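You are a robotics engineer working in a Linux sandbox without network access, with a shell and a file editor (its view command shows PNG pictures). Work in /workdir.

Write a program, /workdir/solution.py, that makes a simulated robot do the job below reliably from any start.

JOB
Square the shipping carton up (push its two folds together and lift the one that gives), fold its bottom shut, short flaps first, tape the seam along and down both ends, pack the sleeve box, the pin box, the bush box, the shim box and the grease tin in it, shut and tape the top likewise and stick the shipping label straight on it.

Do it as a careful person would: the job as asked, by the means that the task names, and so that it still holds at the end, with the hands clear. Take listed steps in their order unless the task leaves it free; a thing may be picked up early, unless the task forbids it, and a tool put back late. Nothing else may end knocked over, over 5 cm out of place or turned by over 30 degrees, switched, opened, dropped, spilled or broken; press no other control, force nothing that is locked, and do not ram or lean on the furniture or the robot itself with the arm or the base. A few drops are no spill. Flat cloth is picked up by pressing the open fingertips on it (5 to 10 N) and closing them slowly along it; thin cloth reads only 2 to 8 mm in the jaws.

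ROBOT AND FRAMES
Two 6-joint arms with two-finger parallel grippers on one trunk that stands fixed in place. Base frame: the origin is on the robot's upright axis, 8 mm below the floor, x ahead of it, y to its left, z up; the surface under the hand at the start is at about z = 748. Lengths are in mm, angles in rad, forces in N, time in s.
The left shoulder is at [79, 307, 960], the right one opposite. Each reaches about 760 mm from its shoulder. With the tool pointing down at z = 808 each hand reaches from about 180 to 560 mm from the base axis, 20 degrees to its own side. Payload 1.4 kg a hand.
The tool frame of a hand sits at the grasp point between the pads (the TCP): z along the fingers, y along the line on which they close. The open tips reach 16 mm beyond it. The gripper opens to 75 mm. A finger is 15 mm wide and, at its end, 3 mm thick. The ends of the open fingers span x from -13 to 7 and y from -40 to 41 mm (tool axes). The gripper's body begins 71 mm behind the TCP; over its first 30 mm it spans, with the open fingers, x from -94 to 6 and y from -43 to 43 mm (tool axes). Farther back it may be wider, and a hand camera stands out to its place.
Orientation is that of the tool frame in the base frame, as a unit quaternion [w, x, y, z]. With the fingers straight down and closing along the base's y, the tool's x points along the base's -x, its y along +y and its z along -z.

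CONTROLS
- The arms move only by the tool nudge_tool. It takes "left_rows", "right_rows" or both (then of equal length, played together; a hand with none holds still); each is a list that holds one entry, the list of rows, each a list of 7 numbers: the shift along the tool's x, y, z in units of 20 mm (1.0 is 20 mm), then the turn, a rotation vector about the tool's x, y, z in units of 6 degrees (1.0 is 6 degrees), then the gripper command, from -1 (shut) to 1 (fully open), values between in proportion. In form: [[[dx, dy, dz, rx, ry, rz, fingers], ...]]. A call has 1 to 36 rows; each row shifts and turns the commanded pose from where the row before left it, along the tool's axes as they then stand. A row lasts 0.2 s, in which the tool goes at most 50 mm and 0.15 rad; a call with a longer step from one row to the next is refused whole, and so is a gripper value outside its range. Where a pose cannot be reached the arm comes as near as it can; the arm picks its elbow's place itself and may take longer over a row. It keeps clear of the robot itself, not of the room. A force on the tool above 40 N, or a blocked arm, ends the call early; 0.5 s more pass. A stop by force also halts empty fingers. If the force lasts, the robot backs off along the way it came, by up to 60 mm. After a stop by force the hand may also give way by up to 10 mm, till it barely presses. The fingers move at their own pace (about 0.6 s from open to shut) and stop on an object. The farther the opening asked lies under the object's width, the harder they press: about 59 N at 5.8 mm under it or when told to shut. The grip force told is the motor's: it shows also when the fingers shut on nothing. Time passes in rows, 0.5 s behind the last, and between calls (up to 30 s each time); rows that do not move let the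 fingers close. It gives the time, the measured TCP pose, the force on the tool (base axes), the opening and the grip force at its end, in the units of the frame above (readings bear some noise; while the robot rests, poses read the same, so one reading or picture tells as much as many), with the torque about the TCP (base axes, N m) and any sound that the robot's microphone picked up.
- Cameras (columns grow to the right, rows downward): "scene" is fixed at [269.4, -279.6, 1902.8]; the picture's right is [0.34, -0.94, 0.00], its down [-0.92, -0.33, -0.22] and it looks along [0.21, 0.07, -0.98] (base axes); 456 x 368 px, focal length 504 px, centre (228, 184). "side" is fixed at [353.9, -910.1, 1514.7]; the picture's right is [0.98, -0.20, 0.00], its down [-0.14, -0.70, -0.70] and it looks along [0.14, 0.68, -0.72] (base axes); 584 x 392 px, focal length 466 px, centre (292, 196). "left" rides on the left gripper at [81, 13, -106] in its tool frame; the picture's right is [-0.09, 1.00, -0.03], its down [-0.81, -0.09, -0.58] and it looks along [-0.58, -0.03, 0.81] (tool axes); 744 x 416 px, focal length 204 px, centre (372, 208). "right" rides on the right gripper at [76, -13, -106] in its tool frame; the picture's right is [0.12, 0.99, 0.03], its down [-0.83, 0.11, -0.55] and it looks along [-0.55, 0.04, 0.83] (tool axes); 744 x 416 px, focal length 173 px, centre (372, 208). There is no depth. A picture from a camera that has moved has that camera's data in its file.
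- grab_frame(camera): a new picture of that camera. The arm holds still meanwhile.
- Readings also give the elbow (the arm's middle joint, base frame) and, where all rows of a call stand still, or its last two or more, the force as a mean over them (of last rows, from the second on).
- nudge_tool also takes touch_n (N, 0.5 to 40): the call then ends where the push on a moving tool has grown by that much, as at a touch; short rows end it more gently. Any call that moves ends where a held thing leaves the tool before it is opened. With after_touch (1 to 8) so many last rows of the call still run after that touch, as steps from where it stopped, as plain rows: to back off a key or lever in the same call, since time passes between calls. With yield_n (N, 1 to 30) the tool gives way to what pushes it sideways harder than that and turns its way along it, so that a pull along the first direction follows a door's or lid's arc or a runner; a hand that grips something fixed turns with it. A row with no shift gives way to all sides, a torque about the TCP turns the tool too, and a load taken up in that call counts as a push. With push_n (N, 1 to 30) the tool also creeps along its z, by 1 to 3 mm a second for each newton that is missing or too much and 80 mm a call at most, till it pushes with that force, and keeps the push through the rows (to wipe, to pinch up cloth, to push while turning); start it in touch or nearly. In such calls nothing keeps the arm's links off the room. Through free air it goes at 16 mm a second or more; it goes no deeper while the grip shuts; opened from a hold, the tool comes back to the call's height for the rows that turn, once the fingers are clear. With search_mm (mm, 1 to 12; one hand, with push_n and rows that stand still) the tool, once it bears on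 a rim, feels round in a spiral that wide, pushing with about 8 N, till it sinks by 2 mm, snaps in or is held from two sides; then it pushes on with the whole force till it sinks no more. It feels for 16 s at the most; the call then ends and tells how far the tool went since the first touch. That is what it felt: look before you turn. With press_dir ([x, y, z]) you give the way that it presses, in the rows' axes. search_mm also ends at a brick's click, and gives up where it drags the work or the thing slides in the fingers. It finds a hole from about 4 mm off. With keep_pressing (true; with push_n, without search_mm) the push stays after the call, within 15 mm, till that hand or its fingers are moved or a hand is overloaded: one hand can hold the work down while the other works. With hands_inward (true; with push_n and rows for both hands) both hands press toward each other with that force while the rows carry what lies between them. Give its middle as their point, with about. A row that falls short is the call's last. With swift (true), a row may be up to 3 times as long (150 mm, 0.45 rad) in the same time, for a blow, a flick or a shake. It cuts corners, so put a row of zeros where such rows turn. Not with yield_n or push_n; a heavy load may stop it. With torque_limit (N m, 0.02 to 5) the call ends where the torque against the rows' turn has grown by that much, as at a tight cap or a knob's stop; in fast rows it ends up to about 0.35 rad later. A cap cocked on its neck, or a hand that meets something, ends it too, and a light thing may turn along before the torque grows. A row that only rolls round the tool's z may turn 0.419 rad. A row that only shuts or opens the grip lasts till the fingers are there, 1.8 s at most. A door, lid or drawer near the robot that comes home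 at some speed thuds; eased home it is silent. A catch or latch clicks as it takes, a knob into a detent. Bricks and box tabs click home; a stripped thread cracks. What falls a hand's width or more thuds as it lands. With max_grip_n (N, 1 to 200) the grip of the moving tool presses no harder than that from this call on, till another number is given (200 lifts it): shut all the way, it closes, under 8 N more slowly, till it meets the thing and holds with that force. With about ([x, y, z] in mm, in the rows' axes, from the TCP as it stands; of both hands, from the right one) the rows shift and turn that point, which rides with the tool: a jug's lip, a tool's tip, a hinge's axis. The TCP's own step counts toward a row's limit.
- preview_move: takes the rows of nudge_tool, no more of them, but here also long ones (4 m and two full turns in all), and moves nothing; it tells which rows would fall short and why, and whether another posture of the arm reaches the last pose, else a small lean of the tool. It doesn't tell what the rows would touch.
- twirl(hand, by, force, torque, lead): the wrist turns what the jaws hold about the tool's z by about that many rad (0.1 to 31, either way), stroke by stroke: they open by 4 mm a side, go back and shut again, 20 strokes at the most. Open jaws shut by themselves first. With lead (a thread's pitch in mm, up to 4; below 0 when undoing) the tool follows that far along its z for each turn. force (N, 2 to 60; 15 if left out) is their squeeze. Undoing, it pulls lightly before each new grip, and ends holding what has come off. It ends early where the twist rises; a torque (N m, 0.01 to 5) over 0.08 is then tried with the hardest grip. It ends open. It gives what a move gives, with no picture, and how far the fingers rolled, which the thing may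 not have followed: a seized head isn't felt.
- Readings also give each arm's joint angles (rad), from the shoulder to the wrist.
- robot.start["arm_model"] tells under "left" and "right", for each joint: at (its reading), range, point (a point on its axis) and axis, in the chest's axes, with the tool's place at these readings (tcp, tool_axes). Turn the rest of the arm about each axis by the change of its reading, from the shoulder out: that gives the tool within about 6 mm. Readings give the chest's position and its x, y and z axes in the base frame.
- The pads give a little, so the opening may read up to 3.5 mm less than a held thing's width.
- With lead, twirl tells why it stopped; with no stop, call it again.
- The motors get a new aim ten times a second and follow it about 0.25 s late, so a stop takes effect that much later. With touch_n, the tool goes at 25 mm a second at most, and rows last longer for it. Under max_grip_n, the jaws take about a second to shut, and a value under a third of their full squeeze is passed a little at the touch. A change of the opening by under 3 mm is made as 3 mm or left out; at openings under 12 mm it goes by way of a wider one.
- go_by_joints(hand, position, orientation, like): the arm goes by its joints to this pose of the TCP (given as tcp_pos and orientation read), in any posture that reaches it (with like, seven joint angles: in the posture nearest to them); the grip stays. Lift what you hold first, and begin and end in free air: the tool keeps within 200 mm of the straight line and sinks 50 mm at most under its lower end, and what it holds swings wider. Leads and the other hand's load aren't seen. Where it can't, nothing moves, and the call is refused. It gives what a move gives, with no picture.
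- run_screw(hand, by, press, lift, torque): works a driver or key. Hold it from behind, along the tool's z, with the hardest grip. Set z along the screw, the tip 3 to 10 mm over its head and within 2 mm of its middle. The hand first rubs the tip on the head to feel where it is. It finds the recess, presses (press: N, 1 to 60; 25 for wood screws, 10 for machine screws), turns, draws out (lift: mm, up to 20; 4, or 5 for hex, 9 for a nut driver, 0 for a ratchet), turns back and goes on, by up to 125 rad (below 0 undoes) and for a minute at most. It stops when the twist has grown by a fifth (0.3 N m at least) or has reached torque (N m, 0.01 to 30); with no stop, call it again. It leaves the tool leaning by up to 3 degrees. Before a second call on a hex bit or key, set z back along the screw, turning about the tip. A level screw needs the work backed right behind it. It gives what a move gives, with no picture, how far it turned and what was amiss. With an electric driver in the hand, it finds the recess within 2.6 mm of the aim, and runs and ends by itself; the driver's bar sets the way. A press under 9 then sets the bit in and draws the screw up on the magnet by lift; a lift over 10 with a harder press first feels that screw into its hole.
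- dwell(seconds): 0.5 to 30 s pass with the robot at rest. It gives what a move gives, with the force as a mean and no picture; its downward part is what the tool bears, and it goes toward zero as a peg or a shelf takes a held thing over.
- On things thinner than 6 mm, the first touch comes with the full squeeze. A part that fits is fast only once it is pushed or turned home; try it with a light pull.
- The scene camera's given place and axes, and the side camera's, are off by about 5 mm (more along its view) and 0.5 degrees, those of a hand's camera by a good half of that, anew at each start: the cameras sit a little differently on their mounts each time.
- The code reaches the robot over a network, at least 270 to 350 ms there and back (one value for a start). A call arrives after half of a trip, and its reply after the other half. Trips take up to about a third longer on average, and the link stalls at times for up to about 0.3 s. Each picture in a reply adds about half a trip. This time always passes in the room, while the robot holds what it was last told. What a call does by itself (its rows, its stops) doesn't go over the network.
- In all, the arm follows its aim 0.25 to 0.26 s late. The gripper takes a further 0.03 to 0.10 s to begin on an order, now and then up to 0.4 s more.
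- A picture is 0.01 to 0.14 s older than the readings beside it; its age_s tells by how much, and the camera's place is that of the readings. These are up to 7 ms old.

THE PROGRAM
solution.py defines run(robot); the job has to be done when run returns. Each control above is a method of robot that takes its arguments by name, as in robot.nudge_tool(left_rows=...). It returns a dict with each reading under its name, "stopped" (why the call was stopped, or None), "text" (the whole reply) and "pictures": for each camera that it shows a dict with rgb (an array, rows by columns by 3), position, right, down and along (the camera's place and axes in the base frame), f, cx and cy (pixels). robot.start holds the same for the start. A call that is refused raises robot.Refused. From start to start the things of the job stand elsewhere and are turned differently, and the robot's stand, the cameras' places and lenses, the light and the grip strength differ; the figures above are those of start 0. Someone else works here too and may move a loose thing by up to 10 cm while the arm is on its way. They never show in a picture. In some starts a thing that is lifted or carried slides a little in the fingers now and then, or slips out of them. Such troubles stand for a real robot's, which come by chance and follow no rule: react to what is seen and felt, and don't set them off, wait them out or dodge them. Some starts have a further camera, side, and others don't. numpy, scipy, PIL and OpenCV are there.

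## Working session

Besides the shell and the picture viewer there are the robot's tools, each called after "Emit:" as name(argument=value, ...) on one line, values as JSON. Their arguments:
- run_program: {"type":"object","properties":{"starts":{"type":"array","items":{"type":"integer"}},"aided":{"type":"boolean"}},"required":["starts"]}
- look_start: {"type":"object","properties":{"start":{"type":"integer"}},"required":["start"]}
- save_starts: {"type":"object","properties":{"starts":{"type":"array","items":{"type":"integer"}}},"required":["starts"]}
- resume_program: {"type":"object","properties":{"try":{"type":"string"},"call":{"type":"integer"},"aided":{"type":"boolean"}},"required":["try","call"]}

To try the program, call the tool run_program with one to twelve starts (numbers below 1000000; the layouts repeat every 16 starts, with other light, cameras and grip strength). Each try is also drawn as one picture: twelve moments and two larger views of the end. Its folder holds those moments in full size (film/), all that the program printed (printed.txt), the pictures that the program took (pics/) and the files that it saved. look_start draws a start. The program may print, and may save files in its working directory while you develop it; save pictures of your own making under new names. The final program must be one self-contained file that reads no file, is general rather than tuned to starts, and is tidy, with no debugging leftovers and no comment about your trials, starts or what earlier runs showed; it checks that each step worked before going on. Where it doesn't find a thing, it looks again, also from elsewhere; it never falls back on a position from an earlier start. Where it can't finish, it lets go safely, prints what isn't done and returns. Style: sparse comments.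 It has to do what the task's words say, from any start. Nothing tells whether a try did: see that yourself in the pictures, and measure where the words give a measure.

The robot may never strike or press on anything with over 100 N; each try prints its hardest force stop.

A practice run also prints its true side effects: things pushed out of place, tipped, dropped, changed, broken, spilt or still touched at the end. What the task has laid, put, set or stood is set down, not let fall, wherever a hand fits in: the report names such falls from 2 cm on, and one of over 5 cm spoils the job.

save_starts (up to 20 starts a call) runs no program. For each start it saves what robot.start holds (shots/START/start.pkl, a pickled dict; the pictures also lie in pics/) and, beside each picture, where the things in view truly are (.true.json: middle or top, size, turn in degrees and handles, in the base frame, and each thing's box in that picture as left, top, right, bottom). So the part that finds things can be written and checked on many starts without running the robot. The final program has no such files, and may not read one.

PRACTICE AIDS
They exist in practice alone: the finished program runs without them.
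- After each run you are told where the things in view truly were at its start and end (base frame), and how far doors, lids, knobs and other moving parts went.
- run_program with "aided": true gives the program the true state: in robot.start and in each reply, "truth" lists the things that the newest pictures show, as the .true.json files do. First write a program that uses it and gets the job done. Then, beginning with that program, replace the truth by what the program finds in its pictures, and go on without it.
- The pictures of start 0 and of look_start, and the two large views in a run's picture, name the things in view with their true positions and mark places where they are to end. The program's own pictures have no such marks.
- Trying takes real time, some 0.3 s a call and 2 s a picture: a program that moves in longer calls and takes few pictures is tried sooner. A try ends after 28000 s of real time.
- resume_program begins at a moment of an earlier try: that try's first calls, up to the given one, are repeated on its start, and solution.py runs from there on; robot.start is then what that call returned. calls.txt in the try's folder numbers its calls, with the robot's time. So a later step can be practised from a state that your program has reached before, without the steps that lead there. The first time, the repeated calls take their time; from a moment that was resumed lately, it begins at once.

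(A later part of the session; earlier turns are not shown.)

```bash
cd /workdir && wc -l src/*.py && ./ls_ 096
```

```text
   129 src/base.py
   117 src/dbg.py
   224 src/handle.py
   678 src/job.py
    14 src/main.py
   208 src/motion.py
   234 src/plan.py
   158 src/sight.py
   281 src/things.py
   258 src/vision.py
  2301 total

#### 096_start45 prepare@51 lay_out@82 site [155.3  77.9   0. ] 0.09 site [4.9 0.6 0. ] -0.08 site [ 3.5 -0.4  0. ] -0.1 FAIL square ['square:1562', 'push_over:1588', 'arrange:1316', 'adopt:756'] NoRoom('there is no room to square the carton') fail@112 
#### 096_start46 prepare@52 lay_out@69 MISSED the grease tin has moved STOP 110 stopped in row 9 (right hand): the force on the tool passed its limit at 40 N (the readings are from after the STOP 137 stopped in row 8 (right hand): the force on the tool passed its limit at 40 N (the readings are from after the STOP 165 stopped in row 8 (right hand): the force on the tool passed its limit at 40 N (the readings are from after the STOP 190 stopped in row 7 (right hand): the force on the tool passed its limit at 40 N (the readings are from after the STOP 216 stopped in row 9 (right hand): the force on the tool passed its limit at 44 N (the readings are from after the STOP 242 stopped in row 9 (right hand): the force on the tool passed its limit at 44 N (the readings are from after the STOP 333 stopped in row 9 (right hand): the force on the tool passed its limit at 40 N (the readings are from after the FAIL square ['square:1555', 'attempts:1524'] Failure('the carton does not stay square') fail@375 
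#### 096_start47 prepare@52 lay_out@86 square@143 stand_up@160 shut@201 MISSED the fingers do not get round the tape gun FAIL seal_bottom ['seal_bottom:2162', 'repeat:1286', 'seal:2153', 'repeat:1286', 'take_gun:2047', 'fetch:1477', 'repeat:1286', 'carry:1451', 'repeat:1286', 'carry:1452'] NoRoom('there is no room to move the tape gun') fail@229 
#### 096_start48 prepare@51 lay_out@107 square@191 stand_up@208 shut@252 seal_bottom@354................(snap) turn_over@400 MISSED the sleeve box has moved STOP 442 stopped in row 4 (right hand): the held thing left the tool; the commanded pose is now the measured one MISSED the sleeve box has slipped out of the fingers STOP 487 stopped in row 5 (left hand): the held thing left the tool; the commanded pose is now the measured one MISSED the pin box has slipped out of the fingers pack@668 shut2@720 cannot tape gunright -2.45 seal_top@821................(snap).(snap) stick_label@861 finish@865 
```

```bash
cd /workdir && cat src/job.py | head -520
```

```text
def roller_at(point, pull, lean, hold):
    """The tool's pose for the gun's roller at this point, with the handle leant (degrees) the way of the pull."""
    down = -math.cos(lean * DEG) * EZ - math.sin(lean * DEG) * pull
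    R = frame(cross(EZ, pull), down)
    return point + R @ (hold[0] - ROLLER), R @ hold[1], 0


def roller_edge(hold):
    return (ROLLER - hold[0]) @ hold[1], EZ @ hold[1]


def attempts(done, complaint, count=4):
    """Goes round till something is done."""
    for attempt in range(count + 1):
        if done():
            return
        if attempt == count:
            raise Failure(complaint)
        yield attempt


WORK = Gun.hold(20, 180)
FINGER_RIDGES = np.array([(x, y, -40) for x in (0, -35) for y in (-9, 9)])


class Packer(Handler):
    def drag(self, way):
        """Slides the flat carton under the open fingertips."""
        carton, right = self.carton, self.right
        path = [body + t * way for t in (0.3, 0.6, 1) for body in carton.bodies()]

        def pose(t, heading, tilt, across):
            return tip_at(carton.p + t * way + across * carton.ahead + 6.3 * EZ, hand(level(heading), tilt), 75, TIP + 5 * EX)

        style = self.arrange(lambda *style: [(path, {"right": pose(t, *style)}) for t in (0, 1)],
                             (-40, 0, -40), (70, 20, 40), "slide the carton", path)
        self.travel(right, *shifted(pose(0, *style), 30 * EZ))
        self.go(right, pose(0, *style), at(push=-12 * EZ), at(push=5 * unit(way) - 12 * EZ), speed=40)
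        end = pose(1, *style)
        for _ in range(3):
            self.go(right, at(right.aim[0] + (end[0] - right.p) * (1, 1, 0)), speed=40, rest=1)
            note("dragged", right.p - end[0])
        self.go(right, (*end, -12 * EZ), at(push=NO_PUSH), shifted(end, 40 * EZ))
        carton.p = carton.p + way
        self.watch(opening=0)

    def square(self):
        carton, least = self.carton, 90.5
        for _ in attempts(lambda: carton.opening > least * DEG, "the carton does not stay square", 10):
            least -= 1.5 * (carton.opening > 80 * DEG)
            for enough in (0.5, 0.4, 0.3) if carton.opening < 8 * DEG else ():
                way = self.site(carton, Packer.push_over, (-100, -120, 0), (170, 120, 0), enough)
                if not way.any():
                    break
                self.drag(way)
            self.push_over()

    def push_over(self):
        """Holds the lower layer by the left fold, and lifts the right fold and pushes it over toward that."""
        carton, left, right = self.carton, self.left, self.right
        c, u, v, flat = carton.origin(), carton.R[:, 0], carton.R[:, 1], carton.opening < 8 * DEG
        first, last = max(1, carton.opening / DEG - 3), 80 if flat else 146
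        shapes = {angle: carton.opened(angle + 1).bodies() for angle in (first, 134, 90, 60)}

        def pin(along, tilt, lean):
            return tip_at(c + along * u - max(108, 125 - first / 2) * v + CARD * EZ, hand(v, tilt, lean, 90))

        def scoop(angle, across, lean, heading, roll):
            R = turn(heading * DEG * EZ) @ hand(v, 0, lean, roll)
            radial, radius = math.cos(angle * DEG) * u + math.sin(angle * DEG) * EZ, max(130, 146 - angle / 2)
            point = c + 110 * u + across * v + CARD * EZ + radius * radial - 6 * cross(radial, v)
            return tip_at(point, R, 75, TIP - 40.5 * EY)

        def plan(*style):
            yield shapes[first], {"left": (*shifted(pin(*style[:3]), -15 * v * flat), -12 * EZ)}
            for angle, blocks in shapes.items():
                yield blocks, {"left": pin(*style[:3]), "right": shifted(scoop(angle, *style[3:]), 16 * u * (angle == first))}

        def arc(start, end):
            return [scoop(angle, *style[3:]) for angle in np.linspace(start, end, 2 + int(abs(end - start) / 10))[1:]]

        style = self.arrange(plan, (12 if flat else -20, 30, -25, -36, 34, -30, -20), (30, 36 + first / 3, 10, -20, 50, 20, 20),
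                             "square the carton", shapes[134] + 25 * EZ)
        reached = first
        if self.pin_down(pin(*style[:3]), v, flat):
            pose, pinned = scoop(first, *style[3:]), left.p[2]
            self.travel(right, *shifted(pose, 16 * u + 30 * EZ if flat else 40 * u))
            self.go(right, shifted(pose, 16 * u), speed=30)
            self.settle(right, within=1)
            self.go(right, shifted(pose, 14 * u - 5 * EZ), shifted(pose, -9 * u - 5 * EZ), speed=20, rest=1)
            note("scoop1", (right.p - pose[0]) @ carton.R, ang("w"))
            while reached < last and -2.5 < left.p[2] - pinned < 4:
                start, reached = reached, min(last, reached + 7 + reached / 3)
                self.go(right, *arc(start, reached), speed=min(70, 20 + reached))
                note("  ", round(reached), round(left.p[2] - pinned, 1), (right.p - right.aim[0]) @ carton.R, ang("w"))
            self.robot.dwell(seconds=2 if flat else 10)
            start, reached = reached, max(first, 0.75 * reached - 19)
            self.go(right, *arc(start, reached), speed=70)
            self.go(right, shifted(scoop(reached, *style[3:]), 45 * u), speed=25)
        self.go(left, at(push=NO_PUSH), at(left.aim[0] + 25 * EZ - (30 if reached > 8 else 5) * v))
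        left.idle = right.idle = True
        vars(carton).update(vars(carton.opened(reached + 1)))
        self.watch(*map(carton.opened, (2, 25, 55, 85)), opening=0.15)

    def pin_down(self, pose, inward, flat):
        """Presses the left fingertips on the lower flap; of a flat carton only a rim stands out, which is felt for."""
        left = self.left

        def press(pose):
            self.go(left, pose, speed=20, rest=1)
            touch = left.p[2]
            self.go(left, at(push=1.5 * inward - 12 * EZ), rest=2)
            note("  pin", touch - pose[0][2], left.p - pose[0], ang("w"))
            return touch, left.p[2]

        self.travel(left, *shifted(pose, 25 * EZ - 20 * inward))
        if not flat:
            self.go(left, shifted(pose, 8 * EZ - 5 * inward), speed=40)
            self.settle(left)
            press(shifted(pose, -5 * EZ))
            return True
        touch, table = press(shifted(pose, -12 * EZ - 15 * inward))
        pose = shifted(pose, (touch + CARD + 4.5 - pose[0][2]) * EZ)
        for _ in range(4):
            self.go(left, at(push=NO_PUSH), at(left.aim[0] + 16 * EZ), shifted(pose, -15 * inward), shifted(pose, -8 * inward), speed=40)
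            self.settle(left, within=1)
            self.go(left, shifted(pose, 6 * inward), speed=20, rest=1)
            note("pin0", (left.p - pose[0]) @ self.carton.R)
            step = press(shifted(pose, 7 * inward - 9 * EZ))[1] - table
            note("step", round(step, 1))
            if 1.8 < step < 5.5:
                return True
            pose = shifted(pose, np.clip(CARD - step, -1.5, 1) * EZ + 4 * inward)
        return False

    def tip_up(self, x, y, heading):
        """Stands the lying carton on its far end: lifts its upper flap, carries it pinched and eases it over."""
        carton, arm = self.carton, self.right
        u, v, yaw = carton.seam, carton.ahead, carton.turn_to(heading)
        own = carton.bodies() - carton.p
        flap = int(np.argmax(own.mean(1) @ (EZ - v)))
        far, near, half = (own @ v).max(), (own @ v).min(), own[..., 2].max()
        heel, tip = far * v - half * EZ, (near + 22) * v + (half - CARD / 2) * EZ
        first, last = carton.p + heel, vec(x, y, self.rig.table) - turn(yaw * EZ) @ (half * v)
        stages = {}
        for angle in (0, 8, 16, 25, 32, 37, 42, 47, 52, 55, 65, 74, 82, 90):
            t = np.clip((angle - 32) / 20, 0, 1)
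            R = turn(t * yaw * EZ) @ turn(-angle * DEG * u)
            p = first + t * (last - first) - R @ heel + 25 * (25 < angle < 55) * EZ
            stages[angle] = p, R, p + np.delete(own, flap, axis=0) @ R.T

        def pose(angle, style, opening, back=0):
            p, R, _ = stages[angle]
            along, heading = style
            askew = turn((angle - np.clip(angle, 25, 65)) * DEG * u)
            return tip_at(p + R @ (tip + along * u - back * v), R @ askew @ hand(v, 90, heading, -90 * SIGN[arm.side]), opening)

        def plan(*style):
            yield 0.97 - abs(style[0] - 3) / 45
            for angle, opening, back in ((0, 40, 31), (90, 40, 30), (65, 0, 0), (52, 0, 0), (32, 0, 0), (25, 0, 0), (0, 40, 0)):
                yield stages[angle][2], {arm.side: pose(angle, style, opening, back)}

        style = self.arrange(plan, (-50, -40), (50, 40), "stand the carton up",
                             [body for p, R, _ in list(stages.values())[4:] for body in p + own @ R.T])
        self.travel(arm, *pose(0, style, 40, 31))
        self.go(arm, pose(0, style, 40), speed=50)
        self.settle(arm)
        self.go(arm, *[pose(a, style, 16) for a in (0, 8, 16, 25)], speed=50, rest=1)
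        self.grip(arm, 0)
        note(ang("w"), arm.p - arm.aim[0], arm.gap)
        reached, before = 25, copy.copy(carton)
        if arm.gap > 1:
            self.go(arm, at(push=1.7 * EZ), *[pose(a, style, 0) for a in (32, 37, 42, 47, 52)], speed=70, spin=0.3, rest=1)
            self.settle(arm, within=4)
            note(ang("w"), arm.p - arm.aim[0], arm.gap)
            reached = 52
        if arm.gap > 1:
            self.go(arm, (*pose(55, style, 0), NO_PUSH), pose(65, style, 0), pose(74, style, 0), speed=45, spin=0.3)
            note(ang("w"), arm.p - arm.aim[0], arm.gap)
            reached = 74
        if arm.gap > 1:
            self.go(arm, pose(82, style, 16), pose(90, style, 16), speed=45, spin=0.3, rest=1)
            reached = 90
        self.go(arm, at(opening=40, push=NO_PUSH), at(), pose(reached, style, 40, 35), speed=60)
        arm.idle = True
        carton.p, carton.R = stages[90][0], stages[90][1] @ carton.R
        self.watch(*[before] * (reached < 90), opening=0.1, flaps=0.1)

    def shift(self, x, y, heading, within=21):
        """Slides the standing carton."""
        carton = self.carton
        for _ in range(3):
            yaw, way = carton.turn_to(heading), vec(x, y, carton.p[2]) - carton.p
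            if np.linalg.norm(way) < within and abs(yaw) < within / 3 * DEG:
                break
            self.clasp([(carton.p + t * way, turn(t * yaw * EZ), 0) for t in np.linspace(0, 1, 5)], 6 + carton.upper,
                       (75, 0, 5), (80, 0, 27))

    def lay_over(self):
        """Rolls the standing carton onto its far side."""
        carton = self.carton
        held, stages = carton.p - 20 * carton.ahead, []
        for angle in range(0, 91, 15):
            R = turn(-angle * DEG * carton.seam)
            p = held + 0.6 * angle * carton.ahead
            p[2] = self.rig.table - ((carton.bodies() - held) @ R.T)[..., 2].min() + 8 * (0 < angle < 60)
            stages.append((p, R, 0.9 * (0 < angle < 90)))
        self.clasp(stages, 7, (78, 0, 0), (88, 90, 0))

    def clasp(self, stages, squeeze, low, high):
        """Moves the carton between the left pads and the right fingertips through (held point, turn, lift) stages."""
        carton = self.carton
        u, v, held = carton.seam, carton.ahead, stages[0][0]
        path = [p + (carton.bodies() - held) @ R.T for p, R, _ in stages]
        yaws = [math.atan2(R @ u @ v, R @ u @ u) for _, R, _ in stages]

        def hands(k, style, off=0, force=squeeze):
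            p, R, lift = stages[k]
            pitch, spin, up, tilt, lean, roll, follow = style
            pads = R @ turn(spin * DEG * u) @ hand(u, pitch)
            prop = turn((yaws[-1] / 2 + follow * (yaws[k] - yaws[-1] / 2)) * EZ) @ hand(v, tilt, lean, -roll)
            return {"left": (*tip_at(p + up * EZ - (116 + off) * R @ u, pads, 50), lift * EZ + force * R @ u),
                    "right": (*tip_at(p + up * EZ + (117 + off) * R @ u, prop), lift * EZ - force * R @ u)}

        def plan(*style):
            for k in range(len(stages) - 1, -1, -2):
                yield path[k], hands(k, style)
            for k in (0, -1):
                yield path[k], hands(k, style, 25, 0)

        style = self.arrange(plan, (*low, 0, 25, 0, 0), (*high, 70, 70, 110, 1), "move the carton", np.vstack(path))
        for side, arm in self.arms.items():
            self.travel(arm, *hands(0, style, 25)[side][:3])
        self.move(**hands(0, style, 8, 0), speed=50)
        self.settle(*self.arms.values())
        self.both([hands(0, style, 0, force) for force in range(squeeze + 1)], speed=20)
        for k in range(1, len(stages)):
            self.both([hands(k, style)], speed=50, spin=0.3, rest=1)
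        note(ang("w"), self.left.p - self.left.aim[0], self.right.p - self.right.aim[0])
        self.both([hands(-1, style, 0, force) for force in range(squeeze, -1, -1)] + [hands(-1, style, 25, 0)], speed=40)
        self.left.idle = self.right.idle = True
        before, (p, R, _) = copy.copy(carton), stages[-1]
        carton.p, carton.R = p + R @ (carton.p - held), R @ carton.R
        self.watch(before)

    def true_up(self):
        """Pushes the standing carton's two sharper edges together, each between the fingertips of a hand."""
        carton, skew = self.carton, np.sign(90 * DEG - self.carton.opening)

        def corner(opening):
            point = carton.R @ (LENGTH * EX + skew * WIDTH * vec(math.cos(opening), 0, math.sin(opening))) / 2
            return point * np.sign(point @ carton.seam)

        def fork(s, radius, force, tilt, lean, roll):
            R = hand(carton.ahead, tilt, s * lean, -s * roll)
            span = abs(R[:, 1] @ cross(EZ, out))
            return *tip_at(carton.p + 35 * EZ + s * (radius + 16 - 18 * span) * out, R, 36), -s * force * out

        def hands(style, radius, force=0):
            return {"left": fork(-1, radius, force, *style[:3]), "right": fork(1, radius, force, *style[3:])}

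        def plan(*style):
            for _, R, *_ in hands(style, first).values():
                yield 1.3 * abs(R[:, 1] @ cross(EZ, out)) - 1.5 * abs(R[:, 1] @ out) - 0.2
            for blocks, radius in ((carton.bodies(), first + 25), (carton.bodies(), first), ((), last)):
                yield blocks, hands(style, radius)

        out, (first, last) = unit(corner(carton.opening)), np.linalg.norm([corner(carton.opening), corner(90 * DEG)], axis=1)
        style = self.arrange(plan, (-30, 10, -110) * 2, (70, 75, 130) * 2, "true the carton up")
        for side, arm in self.arms.items():
            self.travel(arm, *hands(style, first + 25)[side][:3])
        self.both([hands(style, first), hands(style, last, 1.1)], speed=20, rest=1)
        self.settle(*self.arms.values(), within=3)
        note("  true", ang("w"))
        self.both([hands(style, last + 5), hands(style, first + 25)], speed=30)
        self.left.idle = self.right.idle = True
        before, carton.opening = copy.copy(carton), 90 * DEG
        carton.R = turn(cross(unit(corner(90 * DEG)), out)) @ carton.R
        self.watch(before, opening=0.1)

    def bend(self, poses, first, last, force):
        """Follows the flaps from their first angles (one for each hand), pushing as hard as they turn out to need."""
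        arms = [self.arms[side] for side in first]
        floor = vec(*first.values())
        angles, forces, asked = floor, np.full(len(arms), force), floor.min()
        for _ in range(13):
            steps = np.linspace(asked, min(last, angles.min() + 12 + asked / 6), 5)[1:]
            asked = steps[-1]
            self.move(**{side: [poses(side, max(a, first[side]), 0, f * min(1, max(a, first[side]) / 12)) for a in steps]
                         for side, f in zip(first, forces)}, speed=40, rest=1)
            lag = vec(*[(arm.aim[0] - arm.p) @ unit(arm.push) for arm in arms])
            angles, forces = np.maximum(asked, floor) - lag, np.clip(forces + 0.09 * lag, 0.4 * force, 2 * force)
            note(" ", round(asked), angles, forces, ang("lbf", "rbf", "fbf", "kbf") if not self.carton.upper else ang("ltf", "rtf", "ftf", "ktf"))
            if asked == last and angles.min() > last - 3:
                break
        return np.minimum(angles, last)

    def crease(self, toward, goal, force, slope, low, high, aid=None):
        """Folds two opposite flaps at once, so that the pushes on the carton cancel. The right hand's faces this way."""
        carton, before, ahead = self.carton, copy.deepcopy(self.carton), self.carton.ahead
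        hinges = {side: carton.hinge(s * toward) for side, s in SIGN.items()}
        numbers = [hinge[0] for hinge in hinges.values()]
        start = min(0, *carton.flaps[carton.upper, numbers] / DEG + 5)
        whole = carton.bodies()
        rest = np.delete(whole, [3 * k + 1 + carton.upper for k in numbers + [1, 3]], axis=0)

        def plough(style, side):
            """The tool's axes, and its leading finger edge as inward + i upward and along the seam."""
            s = SIGN[side]
            tilt, lean, roll = np.reshape(style[1:], (2, 3))[int(s > 0)]
            R = hand(ahead, tilt, s * lean, -s * roll)
            edge = min(FINGER_RIDGES @ R.T, key=lambda edge: math.atan2(edge[2], -s * edge @ toward))
            return R, edge @ (1j * EZ - s * toward), edge @ carton.seam

        def pose(style, side, angle, off=0, force=0):
            s, (R, edge, along), tilt = SIGN[side], plough(style, side), max(0, slope - angle) * DEG
            point = on_flap(hinges[side], angle, FLAP - 19 * math.cos(tilt), 19 * math.sin(tilt))
            point += (s * style[0] * min(1, 0.4 + angle / 80) - 19 * along / abs(edge) * (slope > 30)) * carton.seam
            point -= 55 * carton.seam * bool(aid and s < 0)
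            inward = -hinges[side][2] * math.cos(max(slope, angle) * DEG) - EZ * math.sin(max(slope, angle) * DEG)
            return *tip_at(point - (off + 3) * inward, R), force * inward

        def plan(*style):
            yield 1 - style[0] / 80
            for side in SIGN if slope > 30 else ():
                yield 1.1 - abs(90 - np.angle(plough(style, side)[1], deg=True) - slope) / 15
            for blocks, angle, off in ((rest, goal, 0), (whole, start, 20), (rest, 0.6 * goal - 15, 20), (rest, 30, 0), (rest, 55, 0)):
                yield blocks, {side: pose(style, side, angle, off) for side in SIGN}
            for up in (0, 70) if aid else ():
                yield (), {"left": pose(style, "left", aid), "right": self.bar(up)}

        def touch(*sides):
            for side in sides:
                self.travel(self.arms[side], *poses(side, start, 20)[:3])
            self.move(**{side: poses(side, start, 8) for side in sides}, speed=40)
            self.settle(*[self.arms[side] for side in sides])
            self.move(**{side: poses(side, 0) for side in sides}, speed=20)

        poses = functools.partial(pose, self.arrange(plan, low, high, "fold the flaps"))
        if aid:
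            away = self.hold_down(numbers[0], aid, [poses("left", 0, 20), poses("left", aid)])
            touch("left")
            self.bend(poses, {"left": 0}, aid, force)
            carton.flaps[carton.upper, numbers[0]] = aid * DEG
            self.go(self.right, at(push=NO_PUSH), away, speed=70)
            note("away", ang("ltf", "rtf", "ftf", "ktf"))
            touch("right")
        else:
            touch("left", "right")
        reached = self.bend(poses, {"left": aid or 0, "right": 0}, goal, force)
        self.robot.dwell(seconds=4)
        back = np.linspace(goal, 0.6 * goal - 15, 6)
        self.move(**{side: [poses(side, a, 0, force * max(0, 1 - k / 3)) for k, a in enumerate(back)]
                     + [poses(side, back[-1], 25)] for side in SIGN}, speed=50)
        self.left.idle = self.right.idle = True
        doubts = np.zeros((2, 4))
        carton.flaps[carton.upper, numbers], doubts[carton.upper] = 0.59 * reached * DEG, 0.15
        self.watch(before, flaps=doubts)
        stayed = np.linalg.norm(carton.p - before.p) < 30 and carton.seam @ before.seam > math.cos(0.25)
        return stayed and carton.flaps[carton.upper, numbers].min() > (0.59 * goal - 14) * DEG

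    def hold_down(self, number, angle, helpers):
        """Lays the right fingers along both short flaps, clear of a long flap at this angle; gives the way out."""
        carton, right = self.carton, self.right
        ajar = self.obstacles()
        carton.flaps[carton.upper, 1::2] = 88 * DEG
        flaps = carton.flaps.copy()
        flaps[carton.upper] = np.roll([angle, 150, -7, 150], number) * DEG
        blocks = carton.bodies(flaps=flaps)

        def plan(*style):
            for up in (-10, 30, 70):
                yield blocks, {"right": self.bar(up, *style)}
            for helper in helpers:
                yield (), {"right": self.bar(0, *style), "left": helper}

        style = self.arrange(plan, (-60, -24, -30, -22), (-52, 20, 6, 8), "hold the short flaps down", least=-0.2)
        self.travel(right, *self.bar(70, *style), blocks=ajar)
        self.settle(right, within=2.5)
        self.go(right, (*self.bar(0, *style), -5 * EZ), speed=40, rest=1)
        note("bar", right.p - right.aim[0], ang("ltf", "rtf", "ftf", "ktf"))
        return self.bar(70, *style)

    def bar(self, up, along=-52, across=-3, tilt=-15, heading=-6):
        carton = self.carton
        R = turn(-tilt * DEG * carton.seam) @ turn(heading * DEG * EZ) @ hand(carton.seam, -40)
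        return tip_at(carton.p + along * carton.seam + across * carton.ahead + (44 + up) * EZ, R)

    def fold_short_flaps(self):
        goal = 102 if self.carton.upper else 150
        return self.crease(self.carton.seam, goal, 3.8, 14, (0, *(-10, 15, 60) * 2), (0, *(40, 32, 120) * 2))

    def fold_long_flaps(self):
        aid = 38 if self.carton.upper and self.carton.flaps[1, ::2].max() < 20 * DEG else None
        return self.crease(-self.carton.ahead, 90, 5.2, 58, (0, 10, 48, 50, -35, 10, -30), (40, 55, 65, 130, 10, 65, 50), aid)

    def shut(self):
        for _ in attempts(lambda: abs(self.carton.opening / DEG - 90) < 4 or self.carton.upper, "the carton does not stay square"):
            self.true_up()
        for fold in (self.fold_short_flaps, self.fold_long_flaps):
            for _ in attempts(fold, "the flaps do not stay folded", 2):
                self.shift(*self.spot, 35)

    def pack(self):
        shim, tin, sleeve, pin, bush = self.items
        floor = 2 * CARD
        for item, side in ((sleeve, -1), (pin, 1)):
            self.stow(item, side * (item.size[0] / 2 + 4), floor)
        for item, side in ((tin, 0), (bush, -1), (shim, 1)):
            self.stow(item, side * (item.size[0] / 2 + tin.size[0] / 2 + 6), floor + pin.size[2])
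        self.watch(flaps=[[0], [0.15]])

    @persistent
    def stow(self, item, along, height):
        """Sets the item on the carton's middle line."""
        carton, right = self.carton, self.right
        blocks = carton.bodies()
        goal = item.moved(vec(*carton.p[:2], self.rig.table + height) + along * carton.seam, frame(EZ, carton.seam))

        def way_in(opening, hold, sway, swing):
            return [goal.moved(goal.p + sway * min(1, up / 50) * carton.seam,
                               turn(swing * DEG * max(0, up - 40) / 140 * carton.seam) @ goal.R).held(hold, opening, up)
                    for up in (195 - height, 110, 70, 40, 0)]

        def entry(tilt, flip, offset, sway, swing):
            yield 1 - abs(offset) / 2
            yield (LENGTH / 2 - abs(along + sway) - item.size[0] / 2 - 3) / 8
            for pose in way_in(item.width + 8, item.hold(tilt, 180 * (flip > 0), 0, offset), sway, swing):
                yield blocks, {"right": pose}

        tilt, flip, offset, *style = self.arrange(entry, (-20 if item.round else 8, -1, -1, -12, 0), (30, 1, 1, 12, 16),
                                                  f"pack the {item.name}", least=-0.4)
        hold = functools.partial(item.hold, tilt, offset=offset)
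        self.fetch(item, hold, (-180, 180))
        right.hold = hold(180 * (flip > 0))
        self.travel(right, *way_in(0, right.hold, *style)[0])
        self.check_hold(right)
        try:
            self.settle(right, within=2.5)
            self.go(right, *way_in(0, right.hold, *style)[:4], speed=70)
            self.put(right, goal, item.width + 8)
        except Missed:
            note("SLIPPED in the carton")
            right.unload()
        self.standing.remove(item)
        self.go(right, *[pose for pose in way_in(right.opening, right.hold, *style)[2::-1] if pose[0][2] > right.aim[0][2] - 5], speed=100)
        right.idle = True
        shown = evidence([self.view("right")], goal.top(), item.colour, BROWN).mean()
        note("  packed", round(shown, 2))
        if shown < -0.4:
            raise Missed(f"the {item.name} is not in the carton")

    def tape(self):
        """Rolls the gun up the right end, along the seam and down the left end, while the left hand holds the carton."""
        carton, left, right = self.carton, self.left, self.right
        pull, far, top = -carton.seam, carton.ahead, carton.p + 50 * EZ
        flaps = carton.flaps.copy()
        flaps[carton.upper] = 90 * DEG
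        blocks = carton.bodies(flaps=flaps)
        around = [*blocks, *self.obstacles(carton)]
        right.edge = roller_edge(right.hold)
        error, low = np.zeros(3), -41 if carton.upper else -51

        def roller(along, up, lean, push=NO_PUSH):
            return *roller_at(top + error + along * pull + up * EZ, pull, lean, right.hold), push

        def straddle(up, along, heading, tilt, opening=50):
            return tip_at(top + along * pull + up * EZ, hand(turn(heading * DEG * EZ) @ -pull, tilt), opening, TIP + 5 * EX)

        def steady(up, along, across, heading, tilt, roll):
            R = hand(turn(heading * DEG * EZ) @ -pull, tilt, 0, roll)
            return tip_at(top + along * pull + across * far + up * EZ, R, 0, TIP + 5 * EX)

        def plan(*style):
            for spot in ((128, low - 6, 55, -5 * pull), (128, 0, 55, -5 * pull), (88, 14, 52, -6 * EZ), (190, low, 25)):
                yield blocks, {"right": roller(*spot), "left": (*steady(3, *style[3:]), -22 * EZ)}
            for spot in ((-150, low, -3), (-45, 14, 10, -6 * EZ), (-128, 0, -3, 5 * pull)):
                yield blocks, {"right": roller(*spot), "left": (*straddle(3, *style[:3]), -16 * EZ)}
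            yield blocks, {"left": straddle(62, *style[:3], 70)}
            yield blocks, {"right": roller(20, 14, 28), "left": shifted(steady(25, *style[3:]), 25 * far)}

        def tell(tag):
            r = right.tip - top
            note(" ", tag, vec(r @ pull, r[2], r @ far), ang(), [l for l in self.last["text"].split("\n") if "heard" in l])

        def roll(along, up, lean, push):
            self.go(right, roller(along, up, lean, push), speed=30, spin=0.2, rest=1)
            tell((along, up))
            miss = top + along * pull + up * EZ - right.tip
            if abs(miss @ unit(push)) > 16:
                raise Missed("the roller has left the carton")
            error[:] += 0.6 * (miss - (miss @ unit(push)) * unit(push))

        style = self.arrange(plan, (15, -20, 35, -40, 30, -70, 35, -40), (65, 20, 62, 50, 50, 0, 68, 40), "tape the seam")
        self.travel(left, *straddle(62, *style[:3], 70))
        self.settle(left)
        self.go(left, straddle(36, *style[:3], 70), (*straddle(0, *style[:3]), -16 * EZ), speed=25, rest=1)
        self.travel(right, *roller(-150, low, -3)[:3], around)
        self.check_hold(right)
        self.heard, right.edge = [], roller_edge(right.hold)
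        for attempt in attempts(lambda: self.heard, "the tape does not stick", 3):
            self.go(right, at(push=NO_PUSH), at(right.aim[0] - 8 * attempt * pull), roller(-134, low, -3), speed=30)
            self.settle(right)
            self.go(right, roller(-126, low, -3), at(push=(5 + attempt) * pull), speed=20, rest=2)
            tell("on")
            roll(-126, -10 + 3 * attempt, -3, (5 + attempt) * pull)
        self.go(right, roller(-126, 0, -3, 4 * pull), roller(-122, 20, 0, 2 * pull), roller(-80, 20, 5), speed=25, rest=1)
        self.settle(right, within=3)
        tell("over")
        self.go(right, roller(-80, 12, 5), at(push=-6 * EZ), speed=20, rest=1)
        tell("top")
        error += (right.tip - top - error - 10 * EZ) * EZ
        roll(-80, 12, 5, -6 * EZ)
        roll(-45, 12, 10, -6 * EZ)
        self.go(left, at(push=NO_PUSH), shifted(straddle(30, *style[:3]), 20 * pull))
        self.travel(left, *shifted(steady(25, *style[3:]), 25 * far), around)
        for along, lean in ((0, 22), (50, 38), (88, 52)):
            roll(along, 12, lean, -6 * EZ)
        self.go(left, steady(15, *style[3:]), steady(0, *style[3:]), at(push=-22 * EZ), speed=40)
        for along, force in ((105, 5), (112, 4), (119, 3), (126, 2)):
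```

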